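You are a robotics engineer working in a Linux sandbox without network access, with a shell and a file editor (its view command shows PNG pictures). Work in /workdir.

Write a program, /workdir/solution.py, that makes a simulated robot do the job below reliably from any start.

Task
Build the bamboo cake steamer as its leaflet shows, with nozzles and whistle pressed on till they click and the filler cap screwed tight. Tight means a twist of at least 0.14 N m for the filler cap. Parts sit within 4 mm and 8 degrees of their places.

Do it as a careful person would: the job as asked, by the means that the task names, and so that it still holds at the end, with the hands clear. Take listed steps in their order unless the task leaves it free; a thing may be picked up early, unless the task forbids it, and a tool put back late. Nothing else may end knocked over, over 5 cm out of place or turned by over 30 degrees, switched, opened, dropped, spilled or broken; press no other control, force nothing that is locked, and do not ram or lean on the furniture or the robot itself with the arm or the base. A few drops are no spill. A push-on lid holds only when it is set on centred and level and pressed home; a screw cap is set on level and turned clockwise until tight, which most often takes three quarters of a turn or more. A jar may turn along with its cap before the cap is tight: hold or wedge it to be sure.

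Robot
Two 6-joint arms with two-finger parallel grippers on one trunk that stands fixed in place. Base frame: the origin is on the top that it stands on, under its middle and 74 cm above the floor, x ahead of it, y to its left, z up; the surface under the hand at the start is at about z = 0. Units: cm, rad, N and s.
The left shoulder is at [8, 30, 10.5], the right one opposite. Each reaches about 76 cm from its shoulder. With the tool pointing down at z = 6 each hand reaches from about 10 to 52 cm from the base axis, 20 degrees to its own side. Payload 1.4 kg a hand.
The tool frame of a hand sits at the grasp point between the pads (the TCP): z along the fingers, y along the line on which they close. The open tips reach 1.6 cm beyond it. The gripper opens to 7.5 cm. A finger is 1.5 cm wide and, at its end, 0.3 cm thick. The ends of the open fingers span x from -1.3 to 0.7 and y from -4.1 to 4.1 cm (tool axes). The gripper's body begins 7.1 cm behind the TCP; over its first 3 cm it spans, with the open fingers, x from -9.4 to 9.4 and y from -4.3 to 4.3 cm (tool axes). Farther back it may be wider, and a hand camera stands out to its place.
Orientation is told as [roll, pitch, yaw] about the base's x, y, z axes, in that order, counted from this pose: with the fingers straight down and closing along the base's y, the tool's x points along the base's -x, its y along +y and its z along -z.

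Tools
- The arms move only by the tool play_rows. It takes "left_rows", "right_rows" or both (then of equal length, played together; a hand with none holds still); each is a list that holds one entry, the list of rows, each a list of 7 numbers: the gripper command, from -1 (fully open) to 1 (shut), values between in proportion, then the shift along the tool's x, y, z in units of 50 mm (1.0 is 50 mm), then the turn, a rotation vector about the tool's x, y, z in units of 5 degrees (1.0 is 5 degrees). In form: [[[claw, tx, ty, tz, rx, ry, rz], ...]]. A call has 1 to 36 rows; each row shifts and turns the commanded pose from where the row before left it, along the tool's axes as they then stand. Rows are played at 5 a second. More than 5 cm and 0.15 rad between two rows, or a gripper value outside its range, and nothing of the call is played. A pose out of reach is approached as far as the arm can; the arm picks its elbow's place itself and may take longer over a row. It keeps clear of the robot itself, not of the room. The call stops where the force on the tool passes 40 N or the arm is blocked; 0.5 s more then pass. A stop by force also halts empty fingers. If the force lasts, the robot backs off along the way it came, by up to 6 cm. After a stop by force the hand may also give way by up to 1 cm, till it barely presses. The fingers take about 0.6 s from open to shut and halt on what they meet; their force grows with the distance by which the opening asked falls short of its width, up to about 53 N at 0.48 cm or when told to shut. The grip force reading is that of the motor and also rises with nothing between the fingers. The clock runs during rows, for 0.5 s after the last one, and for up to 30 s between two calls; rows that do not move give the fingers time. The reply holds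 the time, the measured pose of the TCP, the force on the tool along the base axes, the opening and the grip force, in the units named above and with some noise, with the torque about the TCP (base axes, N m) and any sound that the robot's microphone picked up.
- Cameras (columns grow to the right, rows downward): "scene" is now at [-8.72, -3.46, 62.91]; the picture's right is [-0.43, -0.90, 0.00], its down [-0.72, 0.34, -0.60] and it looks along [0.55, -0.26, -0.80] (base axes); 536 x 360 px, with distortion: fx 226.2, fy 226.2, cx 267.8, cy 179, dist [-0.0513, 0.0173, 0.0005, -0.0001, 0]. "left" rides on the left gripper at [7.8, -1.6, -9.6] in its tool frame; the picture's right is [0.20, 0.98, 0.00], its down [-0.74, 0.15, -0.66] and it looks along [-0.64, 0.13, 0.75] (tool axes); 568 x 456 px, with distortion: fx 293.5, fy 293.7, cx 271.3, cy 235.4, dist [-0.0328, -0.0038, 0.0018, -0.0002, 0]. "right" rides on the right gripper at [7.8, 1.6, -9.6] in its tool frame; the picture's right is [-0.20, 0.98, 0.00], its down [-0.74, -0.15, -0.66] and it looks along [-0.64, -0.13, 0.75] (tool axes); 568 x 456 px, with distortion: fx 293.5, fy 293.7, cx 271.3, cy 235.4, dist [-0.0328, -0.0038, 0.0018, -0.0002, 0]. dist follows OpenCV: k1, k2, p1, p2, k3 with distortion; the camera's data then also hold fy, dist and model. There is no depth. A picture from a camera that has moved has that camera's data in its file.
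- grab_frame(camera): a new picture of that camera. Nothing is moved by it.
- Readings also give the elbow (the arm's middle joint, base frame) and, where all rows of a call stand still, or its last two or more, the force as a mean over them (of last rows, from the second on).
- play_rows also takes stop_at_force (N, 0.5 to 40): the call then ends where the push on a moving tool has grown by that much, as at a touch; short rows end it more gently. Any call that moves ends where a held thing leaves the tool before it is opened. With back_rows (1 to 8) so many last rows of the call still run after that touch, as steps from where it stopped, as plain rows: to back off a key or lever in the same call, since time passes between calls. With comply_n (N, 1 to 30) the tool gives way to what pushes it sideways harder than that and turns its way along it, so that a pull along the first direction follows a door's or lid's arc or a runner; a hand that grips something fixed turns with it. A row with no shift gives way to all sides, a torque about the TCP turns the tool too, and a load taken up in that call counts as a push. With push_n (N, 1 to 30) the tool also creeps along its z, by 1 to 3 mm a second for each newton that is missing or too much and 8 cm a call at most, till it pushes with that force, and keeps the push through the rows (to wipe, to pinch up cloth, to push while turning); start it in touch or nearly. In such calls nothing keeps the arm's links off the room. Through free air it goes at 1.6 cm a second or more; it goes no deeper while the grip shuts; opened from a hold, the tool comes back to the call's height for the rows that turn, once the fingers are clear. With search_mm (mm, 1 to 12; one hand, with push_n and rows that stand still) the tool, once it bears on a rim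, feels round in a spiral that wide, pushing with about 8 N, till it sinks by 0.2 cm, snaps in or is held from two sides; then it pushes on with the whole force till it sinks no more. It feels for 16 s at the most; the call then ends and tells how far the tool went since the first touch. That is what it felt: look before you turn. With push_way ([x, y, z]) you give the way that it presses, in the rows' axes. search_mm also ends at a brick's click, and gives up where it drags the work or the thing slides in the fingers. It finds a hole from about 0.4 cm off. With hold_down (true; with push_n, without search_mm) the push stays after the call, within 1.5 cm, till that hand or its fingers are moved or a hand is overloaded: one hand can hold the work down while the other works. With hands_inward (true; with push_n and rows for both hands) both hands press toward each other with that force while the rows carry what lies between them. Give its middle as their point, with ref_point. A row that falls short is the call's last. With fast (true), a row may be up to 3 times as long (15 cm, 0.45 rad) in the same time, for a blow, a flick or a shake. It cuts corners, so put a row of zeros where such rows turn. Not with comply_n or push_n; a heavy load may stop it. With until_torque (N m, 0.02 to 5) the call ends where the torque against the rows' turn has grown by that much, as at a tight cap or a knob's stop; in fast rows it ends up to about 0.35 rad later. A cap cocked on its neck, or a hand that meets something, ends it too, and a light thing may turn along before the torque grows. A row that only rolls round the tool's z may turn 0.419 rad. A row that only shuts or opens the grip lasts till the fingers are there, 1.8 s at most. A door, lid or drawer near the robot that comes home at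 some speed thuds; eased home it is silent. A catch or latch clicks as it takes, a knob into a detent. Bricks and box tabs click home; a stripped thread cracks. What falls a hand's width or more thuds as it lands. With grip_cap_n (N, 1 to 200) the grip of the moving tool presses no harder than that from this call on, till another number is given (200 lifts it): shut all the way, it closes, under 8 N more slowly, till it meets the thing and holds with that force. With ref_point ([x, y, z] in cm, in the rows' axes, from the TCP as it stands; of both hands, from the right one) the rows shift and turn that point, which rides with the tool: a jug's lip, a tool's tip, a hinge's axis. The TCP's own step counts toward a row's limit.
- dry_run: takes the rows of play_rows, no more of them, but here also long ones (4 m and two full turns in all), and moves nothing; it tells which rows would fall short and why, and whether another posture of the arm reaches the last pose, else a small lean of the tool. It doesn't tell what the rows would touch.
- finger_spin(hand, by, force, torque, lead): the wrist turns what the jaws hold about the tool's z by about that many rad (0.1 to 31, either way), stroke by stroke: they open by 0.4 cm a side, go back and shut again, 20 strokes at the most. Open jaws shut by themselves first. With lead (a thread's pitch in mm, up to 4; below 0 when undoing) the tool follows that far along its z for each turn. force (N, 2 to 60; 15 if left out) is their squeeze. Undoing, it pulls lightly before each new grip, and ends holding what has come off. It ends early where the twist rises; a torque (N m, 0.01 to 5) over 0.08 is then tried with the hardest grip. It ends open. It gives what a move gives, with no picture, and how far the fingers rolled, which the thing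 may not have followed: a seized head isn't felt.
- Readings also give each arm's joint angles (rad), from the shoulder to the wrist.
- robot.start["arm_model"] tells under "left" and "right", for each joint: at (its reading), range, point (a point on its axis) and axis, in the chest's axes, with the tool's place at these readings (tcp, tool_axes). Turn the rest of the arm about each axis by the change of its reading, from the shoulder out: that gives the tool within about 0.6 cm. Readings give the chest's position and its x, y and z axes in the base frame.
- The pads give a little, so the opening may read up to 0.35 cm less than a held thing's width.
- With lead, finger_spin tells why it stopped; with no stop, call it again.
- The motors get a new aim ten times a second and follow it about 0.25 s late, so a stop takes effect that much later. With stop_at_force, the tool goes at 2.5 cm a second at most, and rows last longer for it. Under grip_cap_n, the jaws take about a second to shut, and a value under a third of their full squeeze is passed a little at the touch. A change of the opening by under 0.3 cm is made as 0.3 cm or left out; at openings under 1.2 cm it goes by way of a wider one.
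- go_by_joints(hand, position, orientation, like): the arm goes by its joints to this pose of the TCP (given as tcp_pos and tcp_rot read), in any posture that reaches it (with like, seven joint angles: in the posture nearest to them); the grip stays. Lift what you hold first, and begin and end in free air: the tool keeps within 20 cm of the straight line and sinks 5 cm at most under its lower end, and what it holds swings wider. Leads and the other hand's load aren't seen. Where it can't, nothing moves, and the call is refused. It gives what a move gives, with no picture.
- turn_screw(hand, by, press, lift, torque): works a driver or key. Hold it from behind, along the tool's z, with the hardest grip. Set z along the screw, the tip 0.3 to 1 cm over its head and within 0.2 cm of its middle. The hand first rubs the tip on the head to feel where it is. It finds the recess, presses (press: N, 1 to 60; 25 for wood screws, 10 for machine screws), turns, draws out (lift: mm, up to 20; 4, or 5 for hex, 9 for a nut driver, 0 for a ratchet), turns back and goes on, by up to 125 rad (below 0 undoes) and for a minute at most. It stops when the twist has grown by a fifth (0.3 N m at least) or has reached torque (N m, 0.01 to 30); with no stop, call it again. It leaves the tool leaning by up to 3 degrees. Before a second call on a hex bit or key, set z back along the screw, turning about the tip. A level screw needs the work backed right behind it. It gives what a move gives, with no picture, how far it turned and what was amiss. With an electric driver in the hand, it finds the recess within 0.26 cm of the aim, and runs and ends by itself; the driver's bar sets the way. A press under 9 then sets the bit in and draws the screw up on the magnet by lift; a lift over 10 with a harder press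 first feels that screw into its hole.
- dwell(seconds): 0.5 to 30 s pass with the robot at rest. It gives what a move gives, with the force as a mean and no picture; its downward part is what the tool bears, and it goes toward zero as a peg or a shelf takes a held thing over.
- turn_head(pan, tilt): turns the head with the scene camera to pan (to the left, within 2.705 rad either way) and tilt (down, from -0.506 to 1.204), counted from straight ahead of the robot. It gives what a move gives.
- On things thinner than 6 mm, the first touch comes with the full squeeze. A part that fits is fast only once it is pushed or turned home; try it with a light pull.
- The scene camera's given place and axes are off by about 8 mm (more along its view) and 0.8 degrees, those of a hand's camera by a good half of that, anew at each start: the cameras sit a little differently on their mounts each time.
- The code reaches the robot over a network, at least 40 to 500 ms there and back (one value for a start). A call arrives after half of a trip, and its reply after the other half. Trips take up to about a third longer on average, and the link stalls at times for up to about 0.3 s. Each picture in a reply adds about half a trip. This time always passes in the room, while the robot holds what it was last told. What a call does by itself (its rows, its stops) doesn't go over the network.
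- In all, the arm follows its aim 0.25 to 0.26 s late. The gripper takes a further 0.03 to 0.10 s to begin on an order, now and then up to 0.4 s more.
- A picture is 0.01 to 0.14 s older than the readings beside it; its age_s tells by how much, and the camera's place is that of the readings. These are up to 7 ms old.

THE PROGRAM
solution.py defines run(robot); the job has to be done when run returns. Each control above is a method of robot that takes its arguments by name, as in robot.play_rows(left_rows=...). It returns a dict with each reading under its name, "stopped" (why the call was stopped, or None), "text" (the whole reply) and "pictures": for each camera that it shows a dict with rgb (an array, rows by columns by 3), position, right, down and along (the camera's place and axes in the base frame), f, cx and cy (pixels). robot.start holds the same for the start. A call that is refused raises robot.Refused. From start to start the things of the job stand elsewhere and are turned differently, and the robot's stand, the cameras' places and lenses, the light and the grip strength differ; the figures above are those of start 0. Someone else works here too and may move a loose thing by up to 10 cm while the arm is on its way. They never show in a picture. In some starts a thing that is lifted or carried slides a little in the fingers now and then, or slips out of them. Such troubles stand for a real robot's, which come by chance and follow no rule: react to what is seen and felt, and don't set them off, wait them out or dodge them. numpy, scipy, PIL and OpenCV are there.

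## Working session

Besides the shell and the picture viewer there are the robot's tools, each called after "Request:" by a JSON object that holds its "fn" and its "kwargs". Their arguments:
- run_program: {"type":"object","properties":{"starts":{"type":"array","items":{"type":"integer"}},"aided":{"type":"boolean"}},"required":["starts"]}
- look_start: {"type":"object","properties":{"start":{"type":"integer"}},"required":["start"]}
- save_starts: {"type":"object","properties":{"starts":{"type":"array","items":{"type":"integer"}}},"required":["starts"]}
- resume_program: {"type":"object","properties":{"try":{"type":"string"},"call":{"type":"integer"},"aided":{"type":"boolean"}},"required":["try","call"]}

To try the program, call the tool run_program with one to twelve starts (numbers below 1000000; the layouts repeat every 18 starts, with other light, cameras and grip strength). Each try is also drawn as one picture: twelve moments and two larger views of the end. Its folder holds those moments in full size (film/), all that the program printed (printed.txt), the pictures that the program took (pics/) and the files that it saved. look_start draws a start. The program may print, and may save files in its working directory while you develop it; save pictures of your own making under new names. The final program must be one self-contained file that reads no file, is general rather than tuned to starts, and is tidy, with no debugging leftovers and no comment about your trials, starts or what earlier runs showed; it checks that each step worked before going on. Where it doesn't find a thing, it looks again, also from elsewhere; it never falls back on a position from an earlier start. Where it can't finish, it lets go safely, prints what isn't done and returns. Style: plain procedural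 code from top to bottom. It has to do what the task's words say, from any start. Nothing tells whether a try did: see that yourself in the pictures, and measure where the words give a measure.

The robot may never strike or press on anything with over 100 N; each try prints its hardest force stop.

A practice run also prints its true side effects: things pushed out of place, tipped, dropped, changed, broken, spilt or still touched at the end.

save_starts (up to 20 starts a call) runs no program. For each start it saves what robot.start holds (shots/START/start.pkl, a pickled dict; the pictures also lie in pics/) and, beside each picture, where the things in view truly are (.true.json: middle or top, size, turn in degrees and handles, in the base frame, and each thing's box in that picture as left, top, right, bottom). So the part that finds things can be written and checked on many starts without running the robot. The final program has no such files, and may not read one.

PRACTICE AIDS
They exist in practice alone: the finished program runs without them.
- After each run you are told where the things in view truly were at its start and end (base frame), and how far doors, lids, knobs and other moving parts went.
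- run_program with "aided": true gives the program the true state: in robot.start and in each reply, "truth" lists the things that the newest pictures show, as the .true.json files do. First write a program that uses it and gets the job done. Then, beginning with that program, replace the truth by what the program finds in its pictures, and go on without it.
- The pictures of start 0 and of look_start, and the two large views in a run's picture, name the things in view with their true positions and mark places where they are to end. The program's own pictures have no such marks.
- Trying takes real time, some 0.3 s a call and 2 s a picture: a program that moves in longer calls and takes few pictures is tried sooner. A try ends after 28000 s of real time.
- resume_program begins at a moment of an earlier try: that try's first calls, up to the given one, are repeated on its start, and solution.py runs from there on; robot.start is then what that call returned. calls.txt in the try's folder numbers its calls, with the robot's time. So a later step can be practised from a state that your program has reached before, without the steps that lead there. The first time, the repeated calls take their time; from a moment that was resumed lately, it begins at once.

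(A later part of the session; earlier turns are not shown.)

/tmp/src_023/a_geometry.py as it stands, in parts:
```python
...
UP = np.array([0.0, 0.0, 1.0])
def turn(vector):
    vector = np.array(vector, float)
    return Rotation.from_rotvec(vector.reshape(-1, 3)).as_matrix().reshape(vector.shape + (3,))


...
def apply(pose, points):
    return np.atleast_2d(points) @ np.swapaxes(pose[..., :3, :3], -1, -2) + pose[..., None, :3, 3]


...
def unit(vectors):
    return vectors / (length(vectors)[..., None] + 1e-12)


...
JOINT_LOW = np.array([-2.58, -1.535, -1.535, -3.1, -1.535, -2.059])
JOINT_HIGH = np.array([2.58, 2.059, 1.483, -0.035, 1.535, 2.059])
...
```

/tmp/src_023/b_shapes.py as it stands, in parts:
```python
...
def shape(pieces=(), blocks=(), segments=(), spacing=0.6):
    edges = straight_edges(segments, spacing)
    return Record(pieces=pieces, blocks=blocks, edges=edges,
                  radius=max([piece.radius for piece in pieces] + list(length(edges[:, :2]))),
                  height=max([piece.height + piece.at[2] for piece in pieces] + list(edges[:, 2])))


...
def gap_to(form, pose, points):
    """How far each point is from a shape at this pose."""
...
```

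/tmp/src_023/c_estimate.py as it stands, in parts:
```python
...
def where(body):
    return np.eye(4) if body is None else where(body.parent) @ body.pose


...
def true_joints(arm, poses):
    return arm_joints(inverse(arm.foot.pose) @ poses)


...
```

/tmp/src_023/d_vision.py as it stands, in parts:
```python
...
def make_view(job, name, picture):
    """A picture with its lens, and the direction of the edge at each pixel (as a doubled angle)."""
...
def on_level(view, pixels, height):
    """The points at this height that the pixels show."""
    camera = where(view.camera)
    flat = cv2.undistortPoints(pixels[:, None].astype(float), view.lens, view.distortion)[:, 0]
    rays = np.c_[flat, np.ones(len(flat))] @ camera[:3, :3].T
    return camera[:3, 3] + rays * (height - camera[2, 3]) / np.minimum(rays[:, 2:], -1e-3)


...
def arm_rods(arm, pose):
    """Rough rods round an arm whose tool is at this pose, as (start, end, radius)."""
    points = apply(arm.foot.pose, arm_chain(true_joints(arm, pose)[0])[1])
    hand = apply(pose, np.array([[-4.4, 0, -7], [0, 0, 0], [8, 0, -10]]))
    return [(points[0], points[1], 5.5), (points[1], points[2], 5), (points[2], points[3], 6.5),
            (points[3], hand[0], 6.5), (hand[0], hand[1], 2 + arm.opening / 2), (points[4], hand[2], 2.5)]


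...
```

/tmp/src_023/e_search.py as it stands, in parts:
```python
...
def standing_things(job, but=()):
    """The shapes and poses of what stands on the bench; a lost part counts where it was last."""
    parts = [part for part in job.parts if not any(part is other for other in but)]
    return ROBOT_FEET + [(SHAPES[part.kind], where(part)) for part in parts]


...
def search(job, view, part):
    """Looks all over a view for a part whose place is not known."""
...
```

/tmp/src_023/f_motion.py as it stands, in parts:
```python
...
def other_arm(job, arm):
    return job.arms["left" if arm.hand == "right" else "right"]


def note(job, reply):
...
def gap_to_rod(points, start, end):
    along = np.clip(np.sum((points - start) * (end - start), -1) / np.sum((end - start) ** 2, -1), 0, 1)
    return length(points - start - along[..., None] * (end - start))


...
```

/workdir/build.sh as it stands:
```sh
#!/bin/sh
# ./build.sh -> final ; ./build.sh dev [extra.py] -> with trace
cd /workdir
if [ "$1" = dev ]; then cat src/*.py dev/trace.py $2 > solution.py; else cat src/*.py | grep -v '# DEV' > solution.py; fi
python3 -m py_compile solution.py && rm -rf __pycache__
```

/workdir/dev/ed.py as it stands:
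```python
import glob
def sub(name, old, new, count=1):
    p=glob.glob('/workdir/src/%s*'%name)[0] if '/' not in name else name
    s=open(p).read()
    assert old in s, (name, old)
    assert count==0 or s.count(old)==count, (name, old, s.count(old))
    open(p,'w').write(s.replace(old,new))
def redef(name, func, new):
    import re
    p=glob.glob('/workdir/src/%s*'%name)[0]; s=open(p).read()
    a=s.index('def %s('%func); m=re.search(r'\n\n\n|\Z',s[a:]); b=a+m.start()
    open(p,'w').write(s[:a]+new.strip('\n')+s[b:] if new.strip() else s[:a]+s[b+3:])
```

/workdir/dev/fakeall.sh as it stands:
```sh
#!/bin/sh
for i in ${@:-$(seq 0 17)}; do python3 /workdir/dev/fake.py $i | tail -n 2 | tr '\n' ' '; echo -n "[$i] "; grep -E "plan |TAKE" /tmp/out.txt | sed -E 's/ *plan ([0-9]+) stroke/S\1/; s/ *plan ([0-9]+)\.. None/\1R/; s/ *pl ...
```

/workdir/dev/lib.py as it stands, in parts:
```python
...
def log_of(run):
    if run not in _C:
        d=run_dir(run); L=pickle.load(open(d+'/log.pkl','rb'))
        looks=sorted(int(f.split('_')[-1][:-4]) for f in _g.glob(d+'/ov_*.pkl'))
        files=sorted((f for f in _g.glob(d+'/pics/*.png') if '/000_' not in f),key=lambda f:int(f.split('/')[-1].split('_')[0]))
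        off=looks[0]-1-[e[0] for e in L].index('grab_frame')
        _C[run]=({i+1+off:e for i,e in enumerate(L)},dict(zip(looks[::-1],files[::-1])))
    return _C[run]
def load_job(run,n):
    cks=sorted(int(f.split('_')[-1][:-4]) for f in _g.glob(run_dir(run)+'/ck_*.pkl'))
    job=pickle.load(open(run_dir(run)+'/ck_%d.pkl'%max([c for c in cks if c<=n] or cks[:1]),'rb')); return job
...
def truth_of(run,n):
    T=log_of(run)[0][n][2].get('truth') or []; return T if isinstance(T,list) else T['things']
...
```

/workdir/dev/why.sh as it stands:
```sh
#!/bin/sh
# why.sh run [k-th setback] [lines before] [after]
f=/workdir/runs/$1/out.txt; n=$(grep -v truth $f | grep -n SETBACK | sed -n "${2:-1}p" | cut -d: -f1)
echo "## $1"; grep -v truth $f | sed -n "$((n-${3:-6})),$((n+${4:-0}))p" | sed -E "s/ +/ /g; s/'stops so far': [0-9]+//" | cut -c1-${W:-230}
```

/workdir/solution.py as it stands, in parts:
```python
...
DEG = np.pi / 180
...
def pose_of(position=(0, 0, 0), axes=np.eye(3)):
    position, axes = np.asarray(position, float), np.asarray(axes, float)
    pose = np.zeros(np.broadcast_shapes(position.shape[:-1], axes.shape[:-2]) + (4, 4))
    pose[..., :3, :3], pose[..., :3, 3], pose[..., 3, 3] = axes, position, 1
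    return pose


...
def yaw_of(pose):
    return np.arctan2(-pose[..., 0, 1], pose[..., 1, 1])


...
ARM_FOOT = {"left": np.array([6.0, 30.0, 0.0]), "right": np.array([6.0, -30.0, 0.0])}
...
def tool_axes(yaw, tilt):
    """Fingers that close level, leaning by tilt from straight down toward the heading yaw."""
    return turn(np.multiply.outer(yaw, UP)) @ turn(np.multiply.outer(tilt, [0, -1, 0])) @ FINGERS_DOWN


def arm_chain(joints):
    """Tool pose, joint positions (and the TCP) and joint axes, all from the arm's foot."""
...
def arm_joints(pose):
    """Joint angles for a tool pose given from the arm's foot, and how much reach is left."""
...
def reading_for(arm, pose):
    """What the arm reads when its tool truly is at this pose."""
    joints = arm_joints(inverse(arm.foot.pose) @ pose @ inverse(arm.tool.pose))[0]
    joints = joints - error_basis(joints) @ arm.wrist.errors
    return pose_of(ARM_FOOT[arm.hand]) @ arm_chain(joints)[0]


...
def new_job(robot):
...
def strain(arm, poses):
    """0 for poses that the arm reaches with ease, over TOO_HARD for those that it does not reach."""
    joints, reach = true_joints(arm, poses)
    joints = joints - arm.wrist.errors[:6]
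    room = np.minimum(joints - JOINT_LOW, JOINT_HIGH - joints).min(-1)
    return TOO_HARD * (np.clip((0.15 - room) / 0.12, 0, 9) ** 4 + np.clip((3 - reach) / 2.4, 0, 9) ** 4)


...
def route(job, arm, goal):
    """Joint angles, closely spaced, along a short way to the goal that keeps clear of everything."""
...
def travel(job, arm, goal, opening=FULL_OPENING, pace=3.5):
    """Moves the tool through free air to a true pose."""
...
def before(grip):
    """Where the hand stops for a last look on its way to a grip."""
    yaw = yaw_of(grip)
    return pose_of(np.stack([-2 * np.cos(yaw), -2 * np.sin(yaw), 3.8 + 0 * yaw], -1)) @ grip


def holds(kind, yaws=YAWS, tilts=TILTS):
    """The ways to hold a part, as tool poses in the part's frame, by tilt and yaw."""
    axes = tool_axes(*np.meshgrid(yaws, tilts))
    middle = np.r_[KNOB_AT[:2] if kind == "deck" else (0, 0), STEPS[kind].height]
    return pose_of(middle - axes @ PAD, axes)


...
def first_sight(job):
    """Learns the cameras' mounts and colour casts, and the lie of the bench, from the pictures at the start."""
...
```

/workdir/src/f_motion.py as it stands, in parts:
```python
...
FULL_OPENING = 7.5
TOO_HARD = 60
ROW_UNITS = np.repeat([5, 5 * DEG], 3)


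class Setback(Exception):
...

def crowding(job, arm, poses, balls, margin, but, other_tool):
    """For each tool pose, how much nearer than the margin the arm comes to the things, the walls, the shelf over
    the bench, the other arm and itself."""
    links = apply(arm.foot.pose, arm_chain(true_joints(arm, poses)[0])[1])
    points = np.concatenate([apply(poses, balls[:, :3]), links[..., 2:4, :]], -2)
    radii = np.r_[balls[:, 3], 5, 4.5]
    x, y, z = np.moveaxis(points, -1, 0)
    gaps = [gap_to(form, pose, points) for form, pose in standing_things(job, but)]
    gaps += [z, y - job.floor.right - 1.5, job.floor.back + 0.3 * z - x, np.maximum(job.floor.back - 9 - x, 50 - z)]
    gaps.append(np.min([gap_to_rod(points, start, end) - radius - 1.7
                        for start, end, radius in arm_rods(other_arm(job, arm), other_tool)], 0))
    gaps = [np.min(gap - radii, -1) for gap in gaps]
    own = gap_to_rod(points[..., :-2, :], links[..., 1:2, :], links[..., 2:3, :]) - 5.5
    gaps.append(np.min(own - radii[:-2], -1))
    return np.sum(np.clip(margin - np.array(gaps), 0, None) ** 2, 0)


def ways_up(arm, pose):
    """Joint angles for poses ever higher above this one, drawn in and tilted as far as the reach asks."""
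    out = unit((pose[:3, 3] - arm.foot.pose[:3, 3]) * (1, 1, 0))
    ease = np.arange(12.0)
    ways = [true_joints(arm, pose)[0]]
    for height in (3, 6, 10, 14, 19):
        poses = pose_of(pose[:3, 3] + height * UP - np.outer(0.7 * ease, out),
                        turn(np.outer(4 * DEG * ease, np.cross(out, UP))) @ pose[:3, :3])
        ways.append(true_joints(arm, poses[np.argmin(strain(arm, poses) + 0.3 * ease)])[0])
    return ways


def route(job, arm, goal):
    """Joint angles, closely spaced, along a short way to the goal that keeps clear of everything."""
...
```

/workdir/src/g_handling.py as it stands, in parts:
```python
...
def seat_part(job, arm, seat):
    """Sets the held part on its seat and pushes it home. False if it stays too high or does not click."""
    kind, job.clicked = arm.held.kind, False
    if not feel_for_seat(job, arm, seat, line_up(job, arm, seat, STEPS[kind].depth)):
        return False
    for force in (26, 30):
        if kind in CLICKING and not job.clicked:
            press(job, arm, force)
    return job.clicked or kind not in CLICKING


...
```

View /workdir/v/a.png

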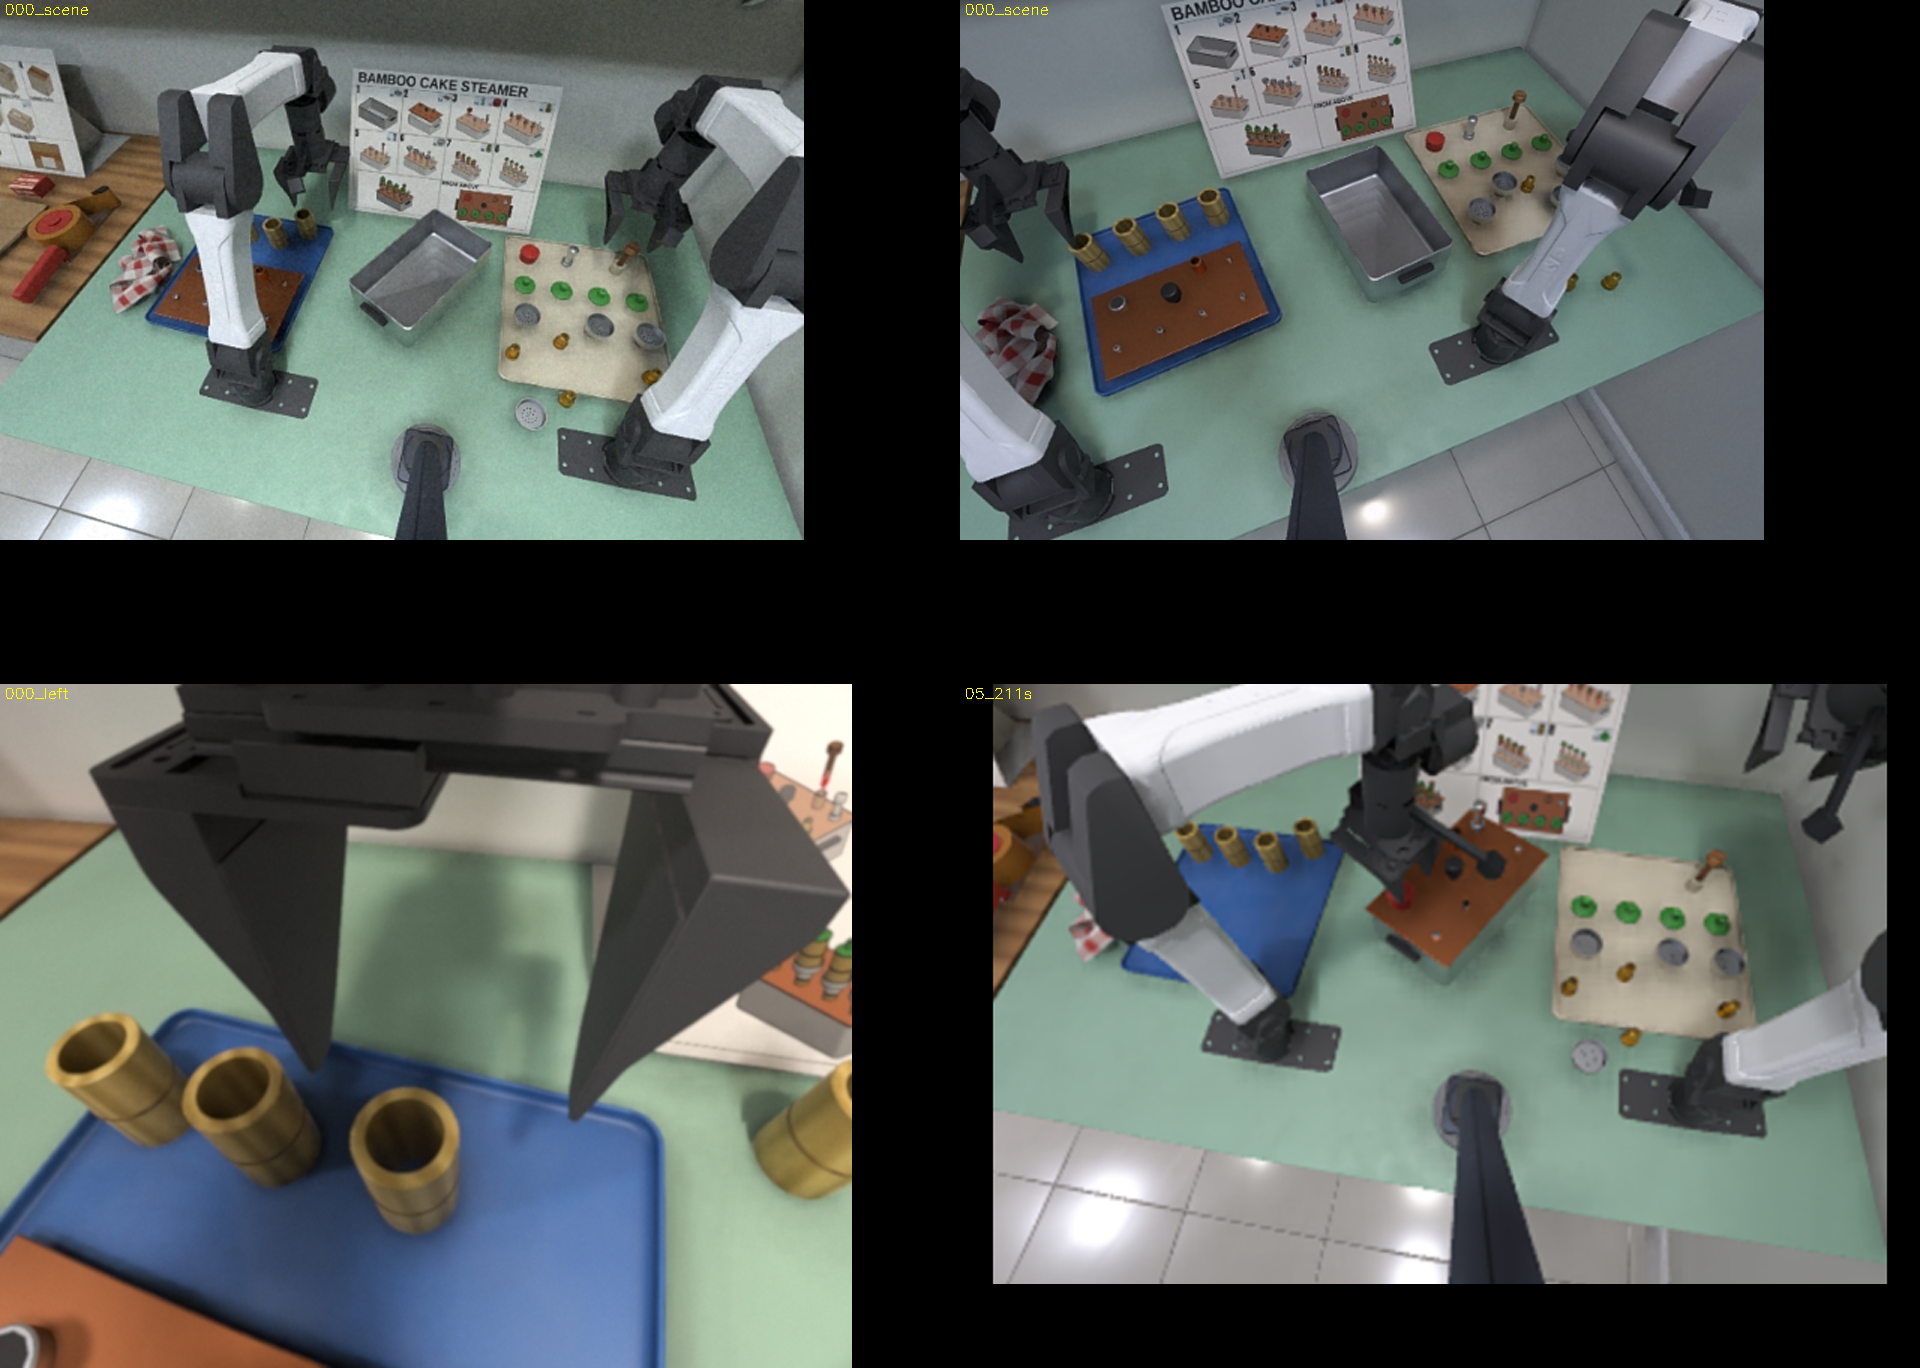

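```bash
cd /workdir && cat src/*.py | grep -v '# DEV' > solution.py && cat >> solution.py <<'EOF'
def run(robot):
    import pickle
    job=new_job(robot); first_sight(job); arm=job.arms['left']; out=[]
    travel(job,arm,pose_of((28,22,24),tool_axes(-0.3,60*DEG)))
    travel(job,arm,pose_of((36,22,26),tool_axes(-0.3,80*DEG)))
    out.append(robot.grab_frame(camera='left')['pictures']['left'])
    robot.turn_head(pan=0.0,tilt=0.3)
    out.append(robot.grab_frame(camera='scene')['pictures']['scene'])
    robot.turn_head(pan=0.7,tilt=0.3)
    out.append(robot.grab_frame(camera='scene')['pictures']['scene'])
    pickle.dump(out,open('out.pkl','wb'))
EOF
```

```text
(no output)
```

Request:
{"fn": "run_program", "kwargs": {"starts": [58], "aided": true}}

```text
start 58: the program ran to its end; ended at 11 s after 7 calls; force stops 0; side effects: none; picture: runs/024_start58/film.png
truly, at the start (base frame, cm): steamer boiler middle [32.1, 6.0, 4.0], turned 149.0 degrees; steam deck middle [22.1, 42.8, 2.6], turned -92.0 degrees; sieve cup middle [27.3, -14.2, 2.0], turned -90.0 degrees; bamboo tube middle [37.4, 53.2, 3.5], turned -92.0 degrees; tube stopper middle [35.3, -14.2, 2.0], turned -90.0 degrees; sieve cup middle [9.8, -15.1, 1.6], turned -8.0 degrees; bamboo tube middle [37.2, 46.0, 3.5], turned -92.0 degrees; tube stopper middle [35.3, -21.4, 2.0], turned -90.0 degrees; sieve cup middle [27.6, -27.2, 2.0], turned 82.0 degrees; bamboo tube middle [37.0, 38.8, 3.5], turned -92.0 degrees; tube stopper middle [35.3, -28.6, 2.0], turned -90.0 degrees; sieve cup middle [27.3, -35.8, 2.0], turned -90.0 degrees; bamboo tube middle [40.8, 33.2, 3.5], turned -82.0 degrees; tube stopper middle [35.3, -35.8, 2.0], turned -90.0 degrees; push rod middle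 [43.1, -33.0, 4.5], turned -90.0 degrees; steam nozzle middle [24.1, -20.8, 2.0], turned 29.0 degrees
truly, at the end (base frame, cm): bamboo tube middle [37.4, 53.2, 3.5], turned -92.0 degrees; tube stopper middle [35.3, -14.2, 2.0], turned -90.0 degrees; tube stopper middle [35.3, -21.4, 2.0], turned -90.0 degrees; bamboo tube middle [37.0, 38.8, 3.5], turned -92.0 degrees; tube stopper middle [35.3, -28.6, 2.0], turned -90.0 degrees; bamboo tube middle [40.8, 33.2, 3.5], turned -82.0 degrees; tube stopper middle [35.3, -35.8, 2.0], turned -90.0 degrees; push rod middle [43.1, -33.0, 4.5], turned -90.0 degrees; filler cap middle [43.1, -15.0, 1.6], turned 90.0 degrees; steam whistle middle [43.1, -23.0, 3.0], turned 90.0 degrees; cream parts tray middle [31.8, -25.0, 1.4], turned -90.0 degrees; steamer leaflet middle [59.4, 5.8, 13.3], turned -90.0 degrees; blue parts tray middle [28.1, 42.6, 0.6], turned -92.0 degrees; carrier leaflet middle [59.2, 21.5, 64.3], turned -90.0 degrees
```

```bash
cd /workdir && python3 - <<'EOF'
import pickle,cv2,numpy as np
o=pickle.load(open('runs/024_start58/out.pkl','rb'))
ims=[np.pad(p['rgb'][...,::-1],((0,456-p['rgb'].shape[0]),(0,0),(0,0))) for p in o]; ims[0]=ims[0][::-1,::-1]
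cv2.imwrite('v/a.png',np.hstack(ims))
EOF
```

```text
(no output)
```

View /workdir/v/a.png

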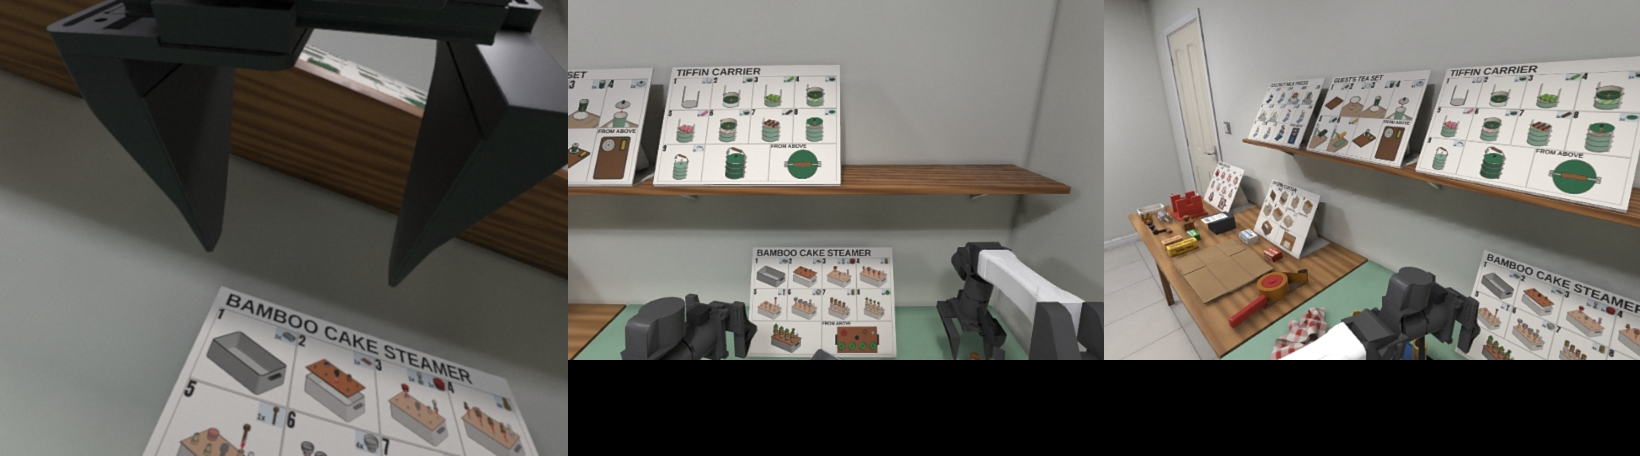

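```bash
cd /workdir/dev && python3 - <<'EOF'
from lib import *
o=pickle.load(open('../runs/024_start58/out.pkl','rb')); p=o[1]
col=p['rgb'][:,300:330].astype(float).mean(1); r=np.log(col[:,0]+4)-np.log(col[:,2]+4)
print([(i,round(r[i],2),int(col[i,0])) for i in list(range(163,168))+list(range(184,197))])
st=pickle.load(open('../shots/4/start.pkl','rb')); job=new_job(Record(start=st)); v=make_view(job,'scene',p)
for row,z in((165,51),(187,51),(193.5,49),(193.5,48.5)): print(row,z,on_level(v,np.array([[315.,row]]),z))
v=make_view(job,'left',o[0]); cam=where(v.camera)
for px in([567-360,455-90],[567-300,455-172]):
    flat=cv2.undistortPoints(np.array([[px]],float),v.lens,v.distortion)[0,0]; ray=cam[:3,:3]@np.r_[flat,1]; print(cam[:3,3]+ray*(49-cam[2,3])/ray[2])
for r in sorted(glob.glob('../runs/023*')):
    r=r.split('/')[-1]; job=load_job(r,70); L,F=log_of(r); rod=[t for t in truth_of(r,min(F)) if t['name']=='push rod']
    print(r,job.floor.back,job.floor.right,rod and rod[0]['centre'])
EOF
```

```text
[(163, np.float64(0.11), 139), (164, np.float64(0.21), 121), (165, np.float64(0.43), 95), (166, np.float64(0.56), 96), (167, np.float64(0.59), 100), (184, np.float64(0.73), 124), (185, np.float64(0.66), 145), (186, np.float64(0.67), 152), (187, np.float64(0.68), 147), (188, np.float64(0.77), 126), (189, np.float64(0.81), 110), (190, np.float64(0.81), 102), (191, np.float64(0.8), 97), (192, np.float64(0.76), 98), (193, np.float64(0.62), 99), (194, np.float64(0.49), 85), (195, np.float64(0.27), 84), (196, np.float64(0.17), 81)]
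165 51 [[ 64.11 -12.7   51.  ]]
187 51 [[46.01 -9.64 51.  ]]
193.5 49 [[ 47.6  -10.02  49.  ]]
193.5 48.5 [[ 48.95 -10.27  48.5 ]]
[44.15 17.34 49.  ]
[60.63 19.57 49.  ]
023_start2004 59.0 -47.0 [48.1, -28.0, 4.5]
023_start36 58.0 -88.0 [48.1, -68.0, 4.5]
023_start51 59.0 -48.0 [48.1, -28.0, 4.5]
023_start57 59.0 -48.0 [48.1, -28.0, 4.5]
023_start58 53.0 -53.0 [43.1, -33.0, 4.5]
023_start59 58.0 -43.0 [48.1, -23.0, 4.5]
023_start60 58.0 -48.0 [48.1, -28.0, 4.5]
023_start61 58.0 -88.0 [48.1, -68.0, 4.5]
023_start62 58.0 -79.0 [48.1, -58.0, 4.5]
023_start63 53.0 -58.0 [43.1, -38.0, 4.5]
023_start64 58.0 -47.0 [48.1, -28.0, 4.5]
023_start68 53.0 -43.0 [43.1, -23.0, 4.5]
```

```bash
cd /workdir && grep -E "TAKE.*noz15" runs/023_start58/out.txt; grep -h -E "TAKE.*noz.* \(1[23]\.[0-9]+ -2[123]" runs/0{14,20}*/out.txt; W=330 dev/why.sh 023_start63 3 7; python3 - <<'EOF'
import sys; sys.path.insert(0,'/workdir/dev')
from lib import *
import re
L,F=log_of('023_start63')
for n in range(234,240):
    if L[n][0]=='play_rows' and 'out of reach' in L[n][2]['text']: print(n,re.search(r'out of reach[^\n]*',L[n][2]['text']).group(0))
EOF
awk '/^ *#5[89] /,/^ *#73 /' runs/023_start68/out.txt | grep -v truth | sed -E "s/ +/ /g; s/ M \[[^]]*\]//; s/trail \[[^]]*\] \[[^]]*\]//" | cut -c1-170
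```

```text
 TAKE left noz15 (13.69 -22.05 -0.00 y0 l0.0) grip (14.02 -21.65 3.23 y-130 l145.0)
 TAKE left noz15 (13.68 -22.03 -0.00 y1 l0.0) grip (13.77 -21.46 3.19 y-99 l140.0)
 TAKE right noz15 (13.71 -22.03 -0.00 y1 l0.0) grip (13.89 -22.18 3.36 y141 l165.0)
 TAKE right noz15 (13.71 -22.03 -0.00 y1 l0.1) grip (13.41 -21.79 3.31 y-39 l155.0)
 TAKE left noz15 (13.08 -21.85 -0.01 y4 l0.0) grip (13.20 -21.42 3.27 y-106 l150.0)
 TAKE left noz15 (13.09 -21.88 -0.01 y4 l0.0) grip (13.06 -21.37 3.22 y-86 l145.0)
 TAKE left noz15 (13.08 -21.88 -0.02 y4 l0.0) grip (13.40 -21.57 3.26 y-136 l150.0)
## 023_start63
 trail [ 0.05 0.09 -0.26] [-0.02 -0.41 -0.07] tool (19.82 -36.76 13.55 y30 l174.6) 
 #234 LOOK right cup20:59/2 cup12:71/0 cup8:66/0 cup16:60/2 sto6:73/0 sto10:70/0 +noz7:80(20.22 -41.20 0.40 y-0 l0.0) lost: []
==== FIT nozzle call 234 cpu 41
 plan 5.9 (34.52 11.80 8.25 y-149 l0.1)
 TAKE right noz7 (20.22 -41.20 0.40 y-0 l0.0) grip (20.07 -40.78 3.68 y-70 l150.0)
 #235 t568 play r n29 [19.42, -34.76, 20.89] F [0.1, 0.4, 0.1] M [0.01, -0.04, 0.01] o 4.2 g 0.0 {'right hand out of reach, approached as far as the arm can': 'row 4 (row 4: joint 4 at its end (1 is at the shoulder); short by 2.5 cm and 0.052 rad)'}
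 trail [0. 0. 0.] [0. 0. 0.] tool (19.22 -35.26 20.98 y29 l161.9) 
 SETBACK the arm was stopped on its way
235 out of reach, approached as far as the arm can: row 4 (row 4: joint 4 at its end (1 is at the shoulder); short by 2.5 cm and 0.052 rad)
 #58 t128 play l n2 [20.39, 28.38, 13.97] F [-0.3, -1.4, 0.2] o 1.92 g 53.1 
  tool (20.10 27.03 14.43 y24 l139.5) held (20.56 27.23 9.69 y73 l0.3)
 #59 t130 play l n9 {'stop_at_force': 4} [20.43, 28.4, 13.68] F [-1.1, 0.9, 0.4] o 1.92 g 52.9 stopped in row 4 (left hand): TOUCH 
  tool (20.16 27.05 14.15 y23 l139.4) held (20.63 27.24 9.41 y73 l0.4)
 lowered 1.18 [ 0.08 -0.01]
 PRESS
 #60 t132 play l n10 {'push_n': 5} [20.58, 28.45, 13.68] F [0.9, -0.3, -0.4] o 1.92 g 52.8 
  tool (20.32 27.10 14.15 y24 l139.2) held (20.79 27.32 9.41 y73 l0.3)
 #61 t134 play l n7 {'push_n': 1} [20.52, 28.43, 13.73] F [0.4, 1.3, -0.5] o 1.92 g 53.7 
  tool (20.25 27.08 14.20 y24 l139.3) held (20.72 27.29 9.46 y73 l0.3)
 pressed 5 1.23 [0.17 0.05] 
 #62 t135 play l n2 [20.54, 28.4, 14.35] F [-0.4, 1.2, -1.2] o 1.92 g 53.1 
  tool (20.26 27.06 14.82 y24 l139.5) held (20.72 27.26 10.08 y74 l0.2)
 LOWER
 #63 t136 play l n2 [20.23, 28.23, 14.01] F [0.3, -0.3, 0.1] o 1.92 g 52.9 
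  tool (19.92 26.87 14.46 y23 l139.8) held (20.36 27.05 9.72 y73 l0.4)
 #64 t137 play l n2 [20.19, 28.35, 13.89] F [-0.3, -0.1, -0.8] o 1.92 g 52.8 
  tool (19.88 26.99 14.33 y23 l139.5) held (20.33 27.20 9.59 y73 l0.0)
 #65 t138 play l n2 [20.2, 28.34, 13.87] F [0.1, -0.6, -1.0] o 1.92 g 52.8 
  tool (19.89 26.98 14.31 y23 l139.5) held (20.34 27.19 9.57 y73 l0.0)
 #66 t139 play l n8 {'stop_at_force': 4} [20.25, 28.28, 13.65] F [0.4, 0.5, -0.9] o 1.92 g 52.5 stopped in row 2 (left hand): TOUCH 
  tool (19.94 26.91 14.09 y23 l139.3) held (20.40 27.13 9.35 y73 l0.3)
 lowered 1.11 [ 0.03 -0.04]
 PRESS
 #67 t142 play l n10 {'push_n': 5} [20.28, 28.4, 12.79] F [-1.3, -1.2, 5.7] o 1.92 g 52.8 
  tool (20.00 27.02 13.24 y24 l139.1) held (20.49 27.24 8.50 y74 l0.5)
 #68 t144 play l n7 {'push_n': 1} [20.29, 28.4, 12.82] F [-0.1, -0.7, 2.5] o 1.92 g 52.9 
  tool (20.01 27.02 13.26 y24 l139.1) held (20.50 27.25 8.53 y74 l0.5)
 pressed 5 0.29 [0.12 0.07] 
 PRESS
 #69 t146 play l n10 {'push_n': 26} [20.37, 28.37, 12.61] F [-2.2, 0.2, 4.8] o 1.92 g 53.2 stopped in row 4 (left hand): the force on the tool passed its limit at 44 N (t
  tool (20.09 26.99 13.11 y23 l138.2) held (20.67 27.17 8.39 y73 l1.7)
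 #70 t148 play l n7 {'push_n': 1} [20.33, 28.38, 12.63] F [-0.6, 0.1, 2.0] o 1.92 g 52.5 {'stops so far': '1, the hardest at 44 N'}
  tool (20.05 27.00 13.13 y23 l138.3) held (20.63 27.17 8.40 y73 l1.7)
 pressed 26 0.17 [ 0.25 -0. ] click
 LET GO
 #71 t149 play l n3 [20.32, 28.45, 12.65] F [-0.4, -1.1, 0.4] o 3.02 g 0.0 {'stops so far': '1, the hardest at 44 N'}
  tool (20.05 27.08 13.15 y23 l138.4) 
 #72 t150 play l n4 [20.23, 28.39, 15.57] F [-0.3, 0.2, -1.6] o 3.02 g 0.1 {'stops so far': '1, the hardest at 44 N'}
  tool (19.85 27.05 16.03 y23 l138.7) 
 #73 LOOK left dec1:61/0 whi4:58/0 tub9:78/1 lost: []
```

```bash
cd /workdir; ./build.sh; cd dev && python3 - <<'EOF'
from lib import *
run='023_start63'; L,F=log_of(run); job=load_job(run,234); arm=job.arms['right']; part=job.parts[7]
print(arm.joints, arm.wrist.errors)
hold=holds('nozzle')[4,11]; goal=before(where(part)@hold); print(yaw_of(goal)/DEG)
J=route(job,arm,goal)
for j in J[::15]:
    T=arm.foot.pose@arm_chain(j)[0]; print(j,T[:3,3],'%.0f'%strain(arm,T), arm_joints(pose_of(-ARM_FOOT['right'])@reading_for(arm,T))[0])
print(L[235][2]['right_joint angles'],L[233][2]['right_joint angles'])
print(np.array(L[235][1]['right_rows'][0])[:6])
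EOF
```

```text
[-0.22 -0.43  0.54 -0.21 -0.01  0.73] [ 0.01  0.    0.    0.01 -0.02  0.01  0.    0.    0.   -0.  ]
-70.01683271793266
[-0.21 -0.43  0.55 -0.2  -0.03  0.74] [ 19.82 -36.71  13.57] 0 [-0.22 -0.43  0.54 -0.21 -0.01  0.73]
[-0.11 -0.48  0.43 -0.11 -0.1   0.65] [ 19.85 -36.05  17.46] 6 [-0.12 -0.48  0.42 -0.12 -0.08  0.64]
[-0.01 -0.53  0.31 -0.02 -0.17  0.56] [ 19.16 -35.39  21.2 ] 189 [-0.02 -0.54  0.3  -0.03 -0.15  0.55]
[ 0.1  -0.59  0.19  0.07 -0.23  0.47] [ 17.8  -34.94  24.68] 1163 [ 0.09 -0.59  0.18  0.06 -0.21  0.47]
[ 0.19 -0.64  0.07  0.16 -0.3   0.39] [ 16.04 -34.89  27.57] 3759 [ 0.18 -0.64  0.06  0.15 -0.28  0.38]
[ 0.1  -0.65  0.1   0.13 -0.36  0.05] [ 15.82 -35.32  27.05] 2444 [ 0.09 -0.65  0.09  0.12 -0.33  0.05]
[ 0.   -0.65  0.12  0.09 -0.41 -0.29] [ 16.1  -35.77  26.65] 1509 [-0.01 -0.65  0.11  0.08 -0.39 -0.29]
[-0.09 -0.66  0.14  0.06 -0.47 -0.62] [ 16.8  -36.54  26.43] 872 [-0.11 -0.66  0.13  0.05 -0.45 -0.63]
[-0.18 -0.67  0.16  0.02 -0.53 -0.94] [ 17.63 -37.74  26.48] 483 [-0.19 -0.67  0.15  0.01 -0.5  -0.94]
[-0.23 -0.68  0.36 -0.13 -0.49 -0.9 ] [ 19.23 -38.22  22.14] 2 [-0.24 -0.68  0.35 -0.14 -0.47 -0.91]
[-0.27 -0.69  0.56 -0.28 -0.46 -0.86] [ 20.07 -38.66  17.37] 0 [-0.28 -0.69  0.55 -0.29 -0.44 -0.87]
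[-0.32 -0.7   0.75 -0.44 -0.43 -0.83] [ 20.1  -38.92  12.32] 0 [-0.33 -0.7   0.74 -0.44 -0.4  -0.83]
[-0.005, -0.55, 0.0, 1.887, 1.529, 1.717, -0.546] [-0.225, -0.429, 0.0, 2.114, 1.361, 1.578, -0.731]
[[-0.11 -0.07  0.02 -0.17  0.38 -0.15 -0.02]
 [-0.11 -0.07  0.03 -0.45  0.65 -0.24 -0.07]
 [-0.11 -0.04  0.05 -0.68  0.93 -0.5  -0.05]
 [-0.11  0.04  0.03 -0.68  0.87 -0.67  0.03]
 [-0.11  0.13 -0.01 -0.67  0.79 -0.83  0.12]
 [-0.11  0.09 -0.02 -0.23  0.42 -0.27  0.89]]
```

```bash
cd /workdir/dev && python3 - <<'EOF'
exec(open('ed.py').read())
redef('f_','crowding','''
def crowding(job, arm, poses, balls, margin, but, other_tool):
    """For each tool pose, how much nearer than the margin the arm comes to the things, the walls, the shelf over
    the bench, the other arm and itself."""
    _, links, directions = arm_chain(true_joints(arm, poses)[0])
    links[..., 4, :] += WRIST_MOTOR * directions[..., 4, :]
    links = apply(arm.foot.pose, links)
    points = np.concatenate([apply(poses, balls[:, :3]), links[..., 2:5, :]], -2)
    radii = np.r_[balls[:, 3], 5, 4.5, 3.8]
    x, y, z = np.moveaxis(points, -1, 0)
    gaps = [gap_to(form, pose, points) for form, pose in standing_things(job, but)]
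    gaps += [z, y - job.floor.right - 1.5, job.floor.back + 0.3 * z - x]
    gaps += 3 * [np.maximum(job.floor.back - 6 - x, SHELF_HEIGHT - z)]
    gaps.append(np.min([gap_to_rod(points, start, end) - radius - 1.7
                        for start, end, radius in arm_rods(other_arm(job, arm), other_tool)], 0))
    gaps = [np.min(gap - radii, -1) for gap in gaps]
    own = gap_to_rod(points[..., :-3, :], links[..., 1:2, :], links[..., 2:3, :]) - 5.5
    gaps.append(np.min(own - radii[:-3], -1))
    return np.sum(np.clip(margin - np.array(gaps), 0, None) ** 2, 0)
''')
sub('f_','''TOO_HARD = 60
''','''TOO_HARD = 60
WRIST_MOTOR = 6.3
SHELF_HEIGHT = 48
''')
redef('f_','ways_up','''
def ways_up(arm, pose):
    """Joint angles for poses ever higher above this one, drawn in and tilted as far as the reach asks."""
    out = unit((pose[:3, 3] - arm.foot.pose[:3, 3]) * (1, 1, 0))
    ease = np.arange(12.0)
    low, high = JOINT_LOW + arm.wrist.errors[:6] + 0.12, JOINT_HIGH + arm.wrist.errors[:6] - 0.12
    ways = [true_joints(arm, pose)[0]]
    for height, inward in ((3, 0), (6, 0), (10, 0), (14, 0), (19, 0), (0, 10), (15, 10)):
        poses = pose_of(pose[:3, 3] + height * UP - np.outer(inward + 0.7 * ease, out),
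                        turn(np.outer(4 * DEG * ease, np.cross(out, UP))) @ pose[:3, :3])
        ways.append(np.clip(true_joints(arm, poses[np.argmin(strain(arm, poses) + 0.3 * ease)])[0], low, high))
    return ways
''')
sub('g_','for force in (26, 30):','for force in (18, 25, 30):')
EOF
cat > t17.py <<'EOF'
# least clearances along all travels of a run, re-planned with the present code
from lib import *
for run in sys.argv[1:]:
    L,F=log_of(run); worst=[]
    for n,(name,k,r) in L.items():
        h='left' if 'left_rows' in k else 'right'
        if name!='play_rows' or len(k[h+'_rows'][0])<25 or len(k)>1 or n<45 or L[n-1][0]=='play_rows' and len(L[n-1][1].get(h+'_rows',[[]])[0])==36: continue
        job=load_job(run,n); m=n-1
        while L[m][0]!='play_rows': m-=1
        e=n+(len(k[h+'_rows'][0])==36 and not r['stopped'] and L[n+1][0]=='play_rows')
        note(job,L[e][2]); arm=job.arms[h]; goal=where(arm.tool)
        if r['stopped']: goal=load_job(run,n+12).arms[h].setbacks[-1] if load_job(run,n+12).arms[h].setbacks else goal
        note(job,L[m][2]); J=route(job,arm,goal); T,P,D=arm_chain(J); M=apply(arm.foot.pose,P[:,4]+6.3*D[:,4])
        g=np.maximum(job.floor.back-4.2-M[:,0],48.5-M[:,2]).min()-3.6
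        worst.append((round(g,1),n,h[0],int(strain(arm,arm.foot.pose@T).max())))
    print(run,len(worst),sorted(worst)[:4],max(w[3] for w in worst))
EOF
python3 t17.py 023_start63 023_start58 023_start68 023_start36 | sed 's/np.float64//g'; cd ..; ./build.sh dev; dev/fakeall.sh 0 4 9 10 14 16
```

```text
023_start63 22 [((3.3), 442, 'l', 0), ((4.0), 71, 'l', 0), ((4.6), 223, 'l', 0), ((4.6), 383, 'l', 0)] 127
023_start58 16 [((4.2), 184, 'l', 0), ((4.4), 55, 'l', 0), ((5.7), 325, 'l', 0), ((5.7), 384, 'l', 0)] 0
023_start68 9 [((3.3), 409, 'l', 0), ((4.1), 337, 'l', 0), ((5.7), 223, 'l', 0), ((7.7), 180, 'l', 0)] 0
023_start36 5 [((6.4), 305, 'r', 0), ((11.5), 374, 'r', 0), ((12.3), 60, 'r', 0), ((13.9), 310, 'r', 0)] 0
The steamer is built. [0] 4:rde 0:rwh 3:rca S184:rno 4:rno 4:rno 4:rno 3:rro 0:rcu 0:rcu 0:rcu 0:rcu 0:rtu 0:rtu 0:rtu 0:rtu 0:rst 0:rst 0:rst 0:rst 
The steamer is built. [4] 8:lde 2:rwh 3:rca S264:lno 5:rno 8:lno 39:rno 3:rro 0:rcu 0:rcu 0:rcu 1:rcu 1:ltu 0:ltu 0:ltu 1:ltu 0:lst 1:rst 0:rst 1:rst 
The steamer is built. [9] 2:lde 1:rwh 3:rca S184:rno 4:rno 9:rno 17:rno 0:rro 0:rcu 0:rcu 0:rcu 4:rcu 1:ltu 0:ltu 0:ltu 0:ltu 1:rst 0:rst 0:rst 2:rst 
The steamer is built. [10] 14:lde 1:rwh 3:rca S145:lno 4:lno 6:lno 6:rno 0:rro 1:lcu 0:lcu 2:lcu 3:rcu 1:ltu 0:ltu 0:ltu 0:ltu 0:lst 2:lst 9R:rst 1:lst 9R:rst 1:lst 
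The steamer is built. [14] 21:lde 2:lwh 3:lca S264:lno 4:lno 4:lno 5:rno 8R:rro 2:lro 0:lcu 0:lcu 0:lcu 1:rcu 1:ltu 0:ltu 0:ltu 0:ltu 0:lst 0:lst 2:rst 3:lst 
The steamer is built. [16] 6:lde 1:rwh 4:lca S264:lno 4:lno 4:lno 6:rno 3:rro 0:rcu 1:lcu 0:lcu 3:rcu 1:ltu 0:ltu 0:ltu 0:ltu 0:lst 0:lst 2:rst 3:lst 
```

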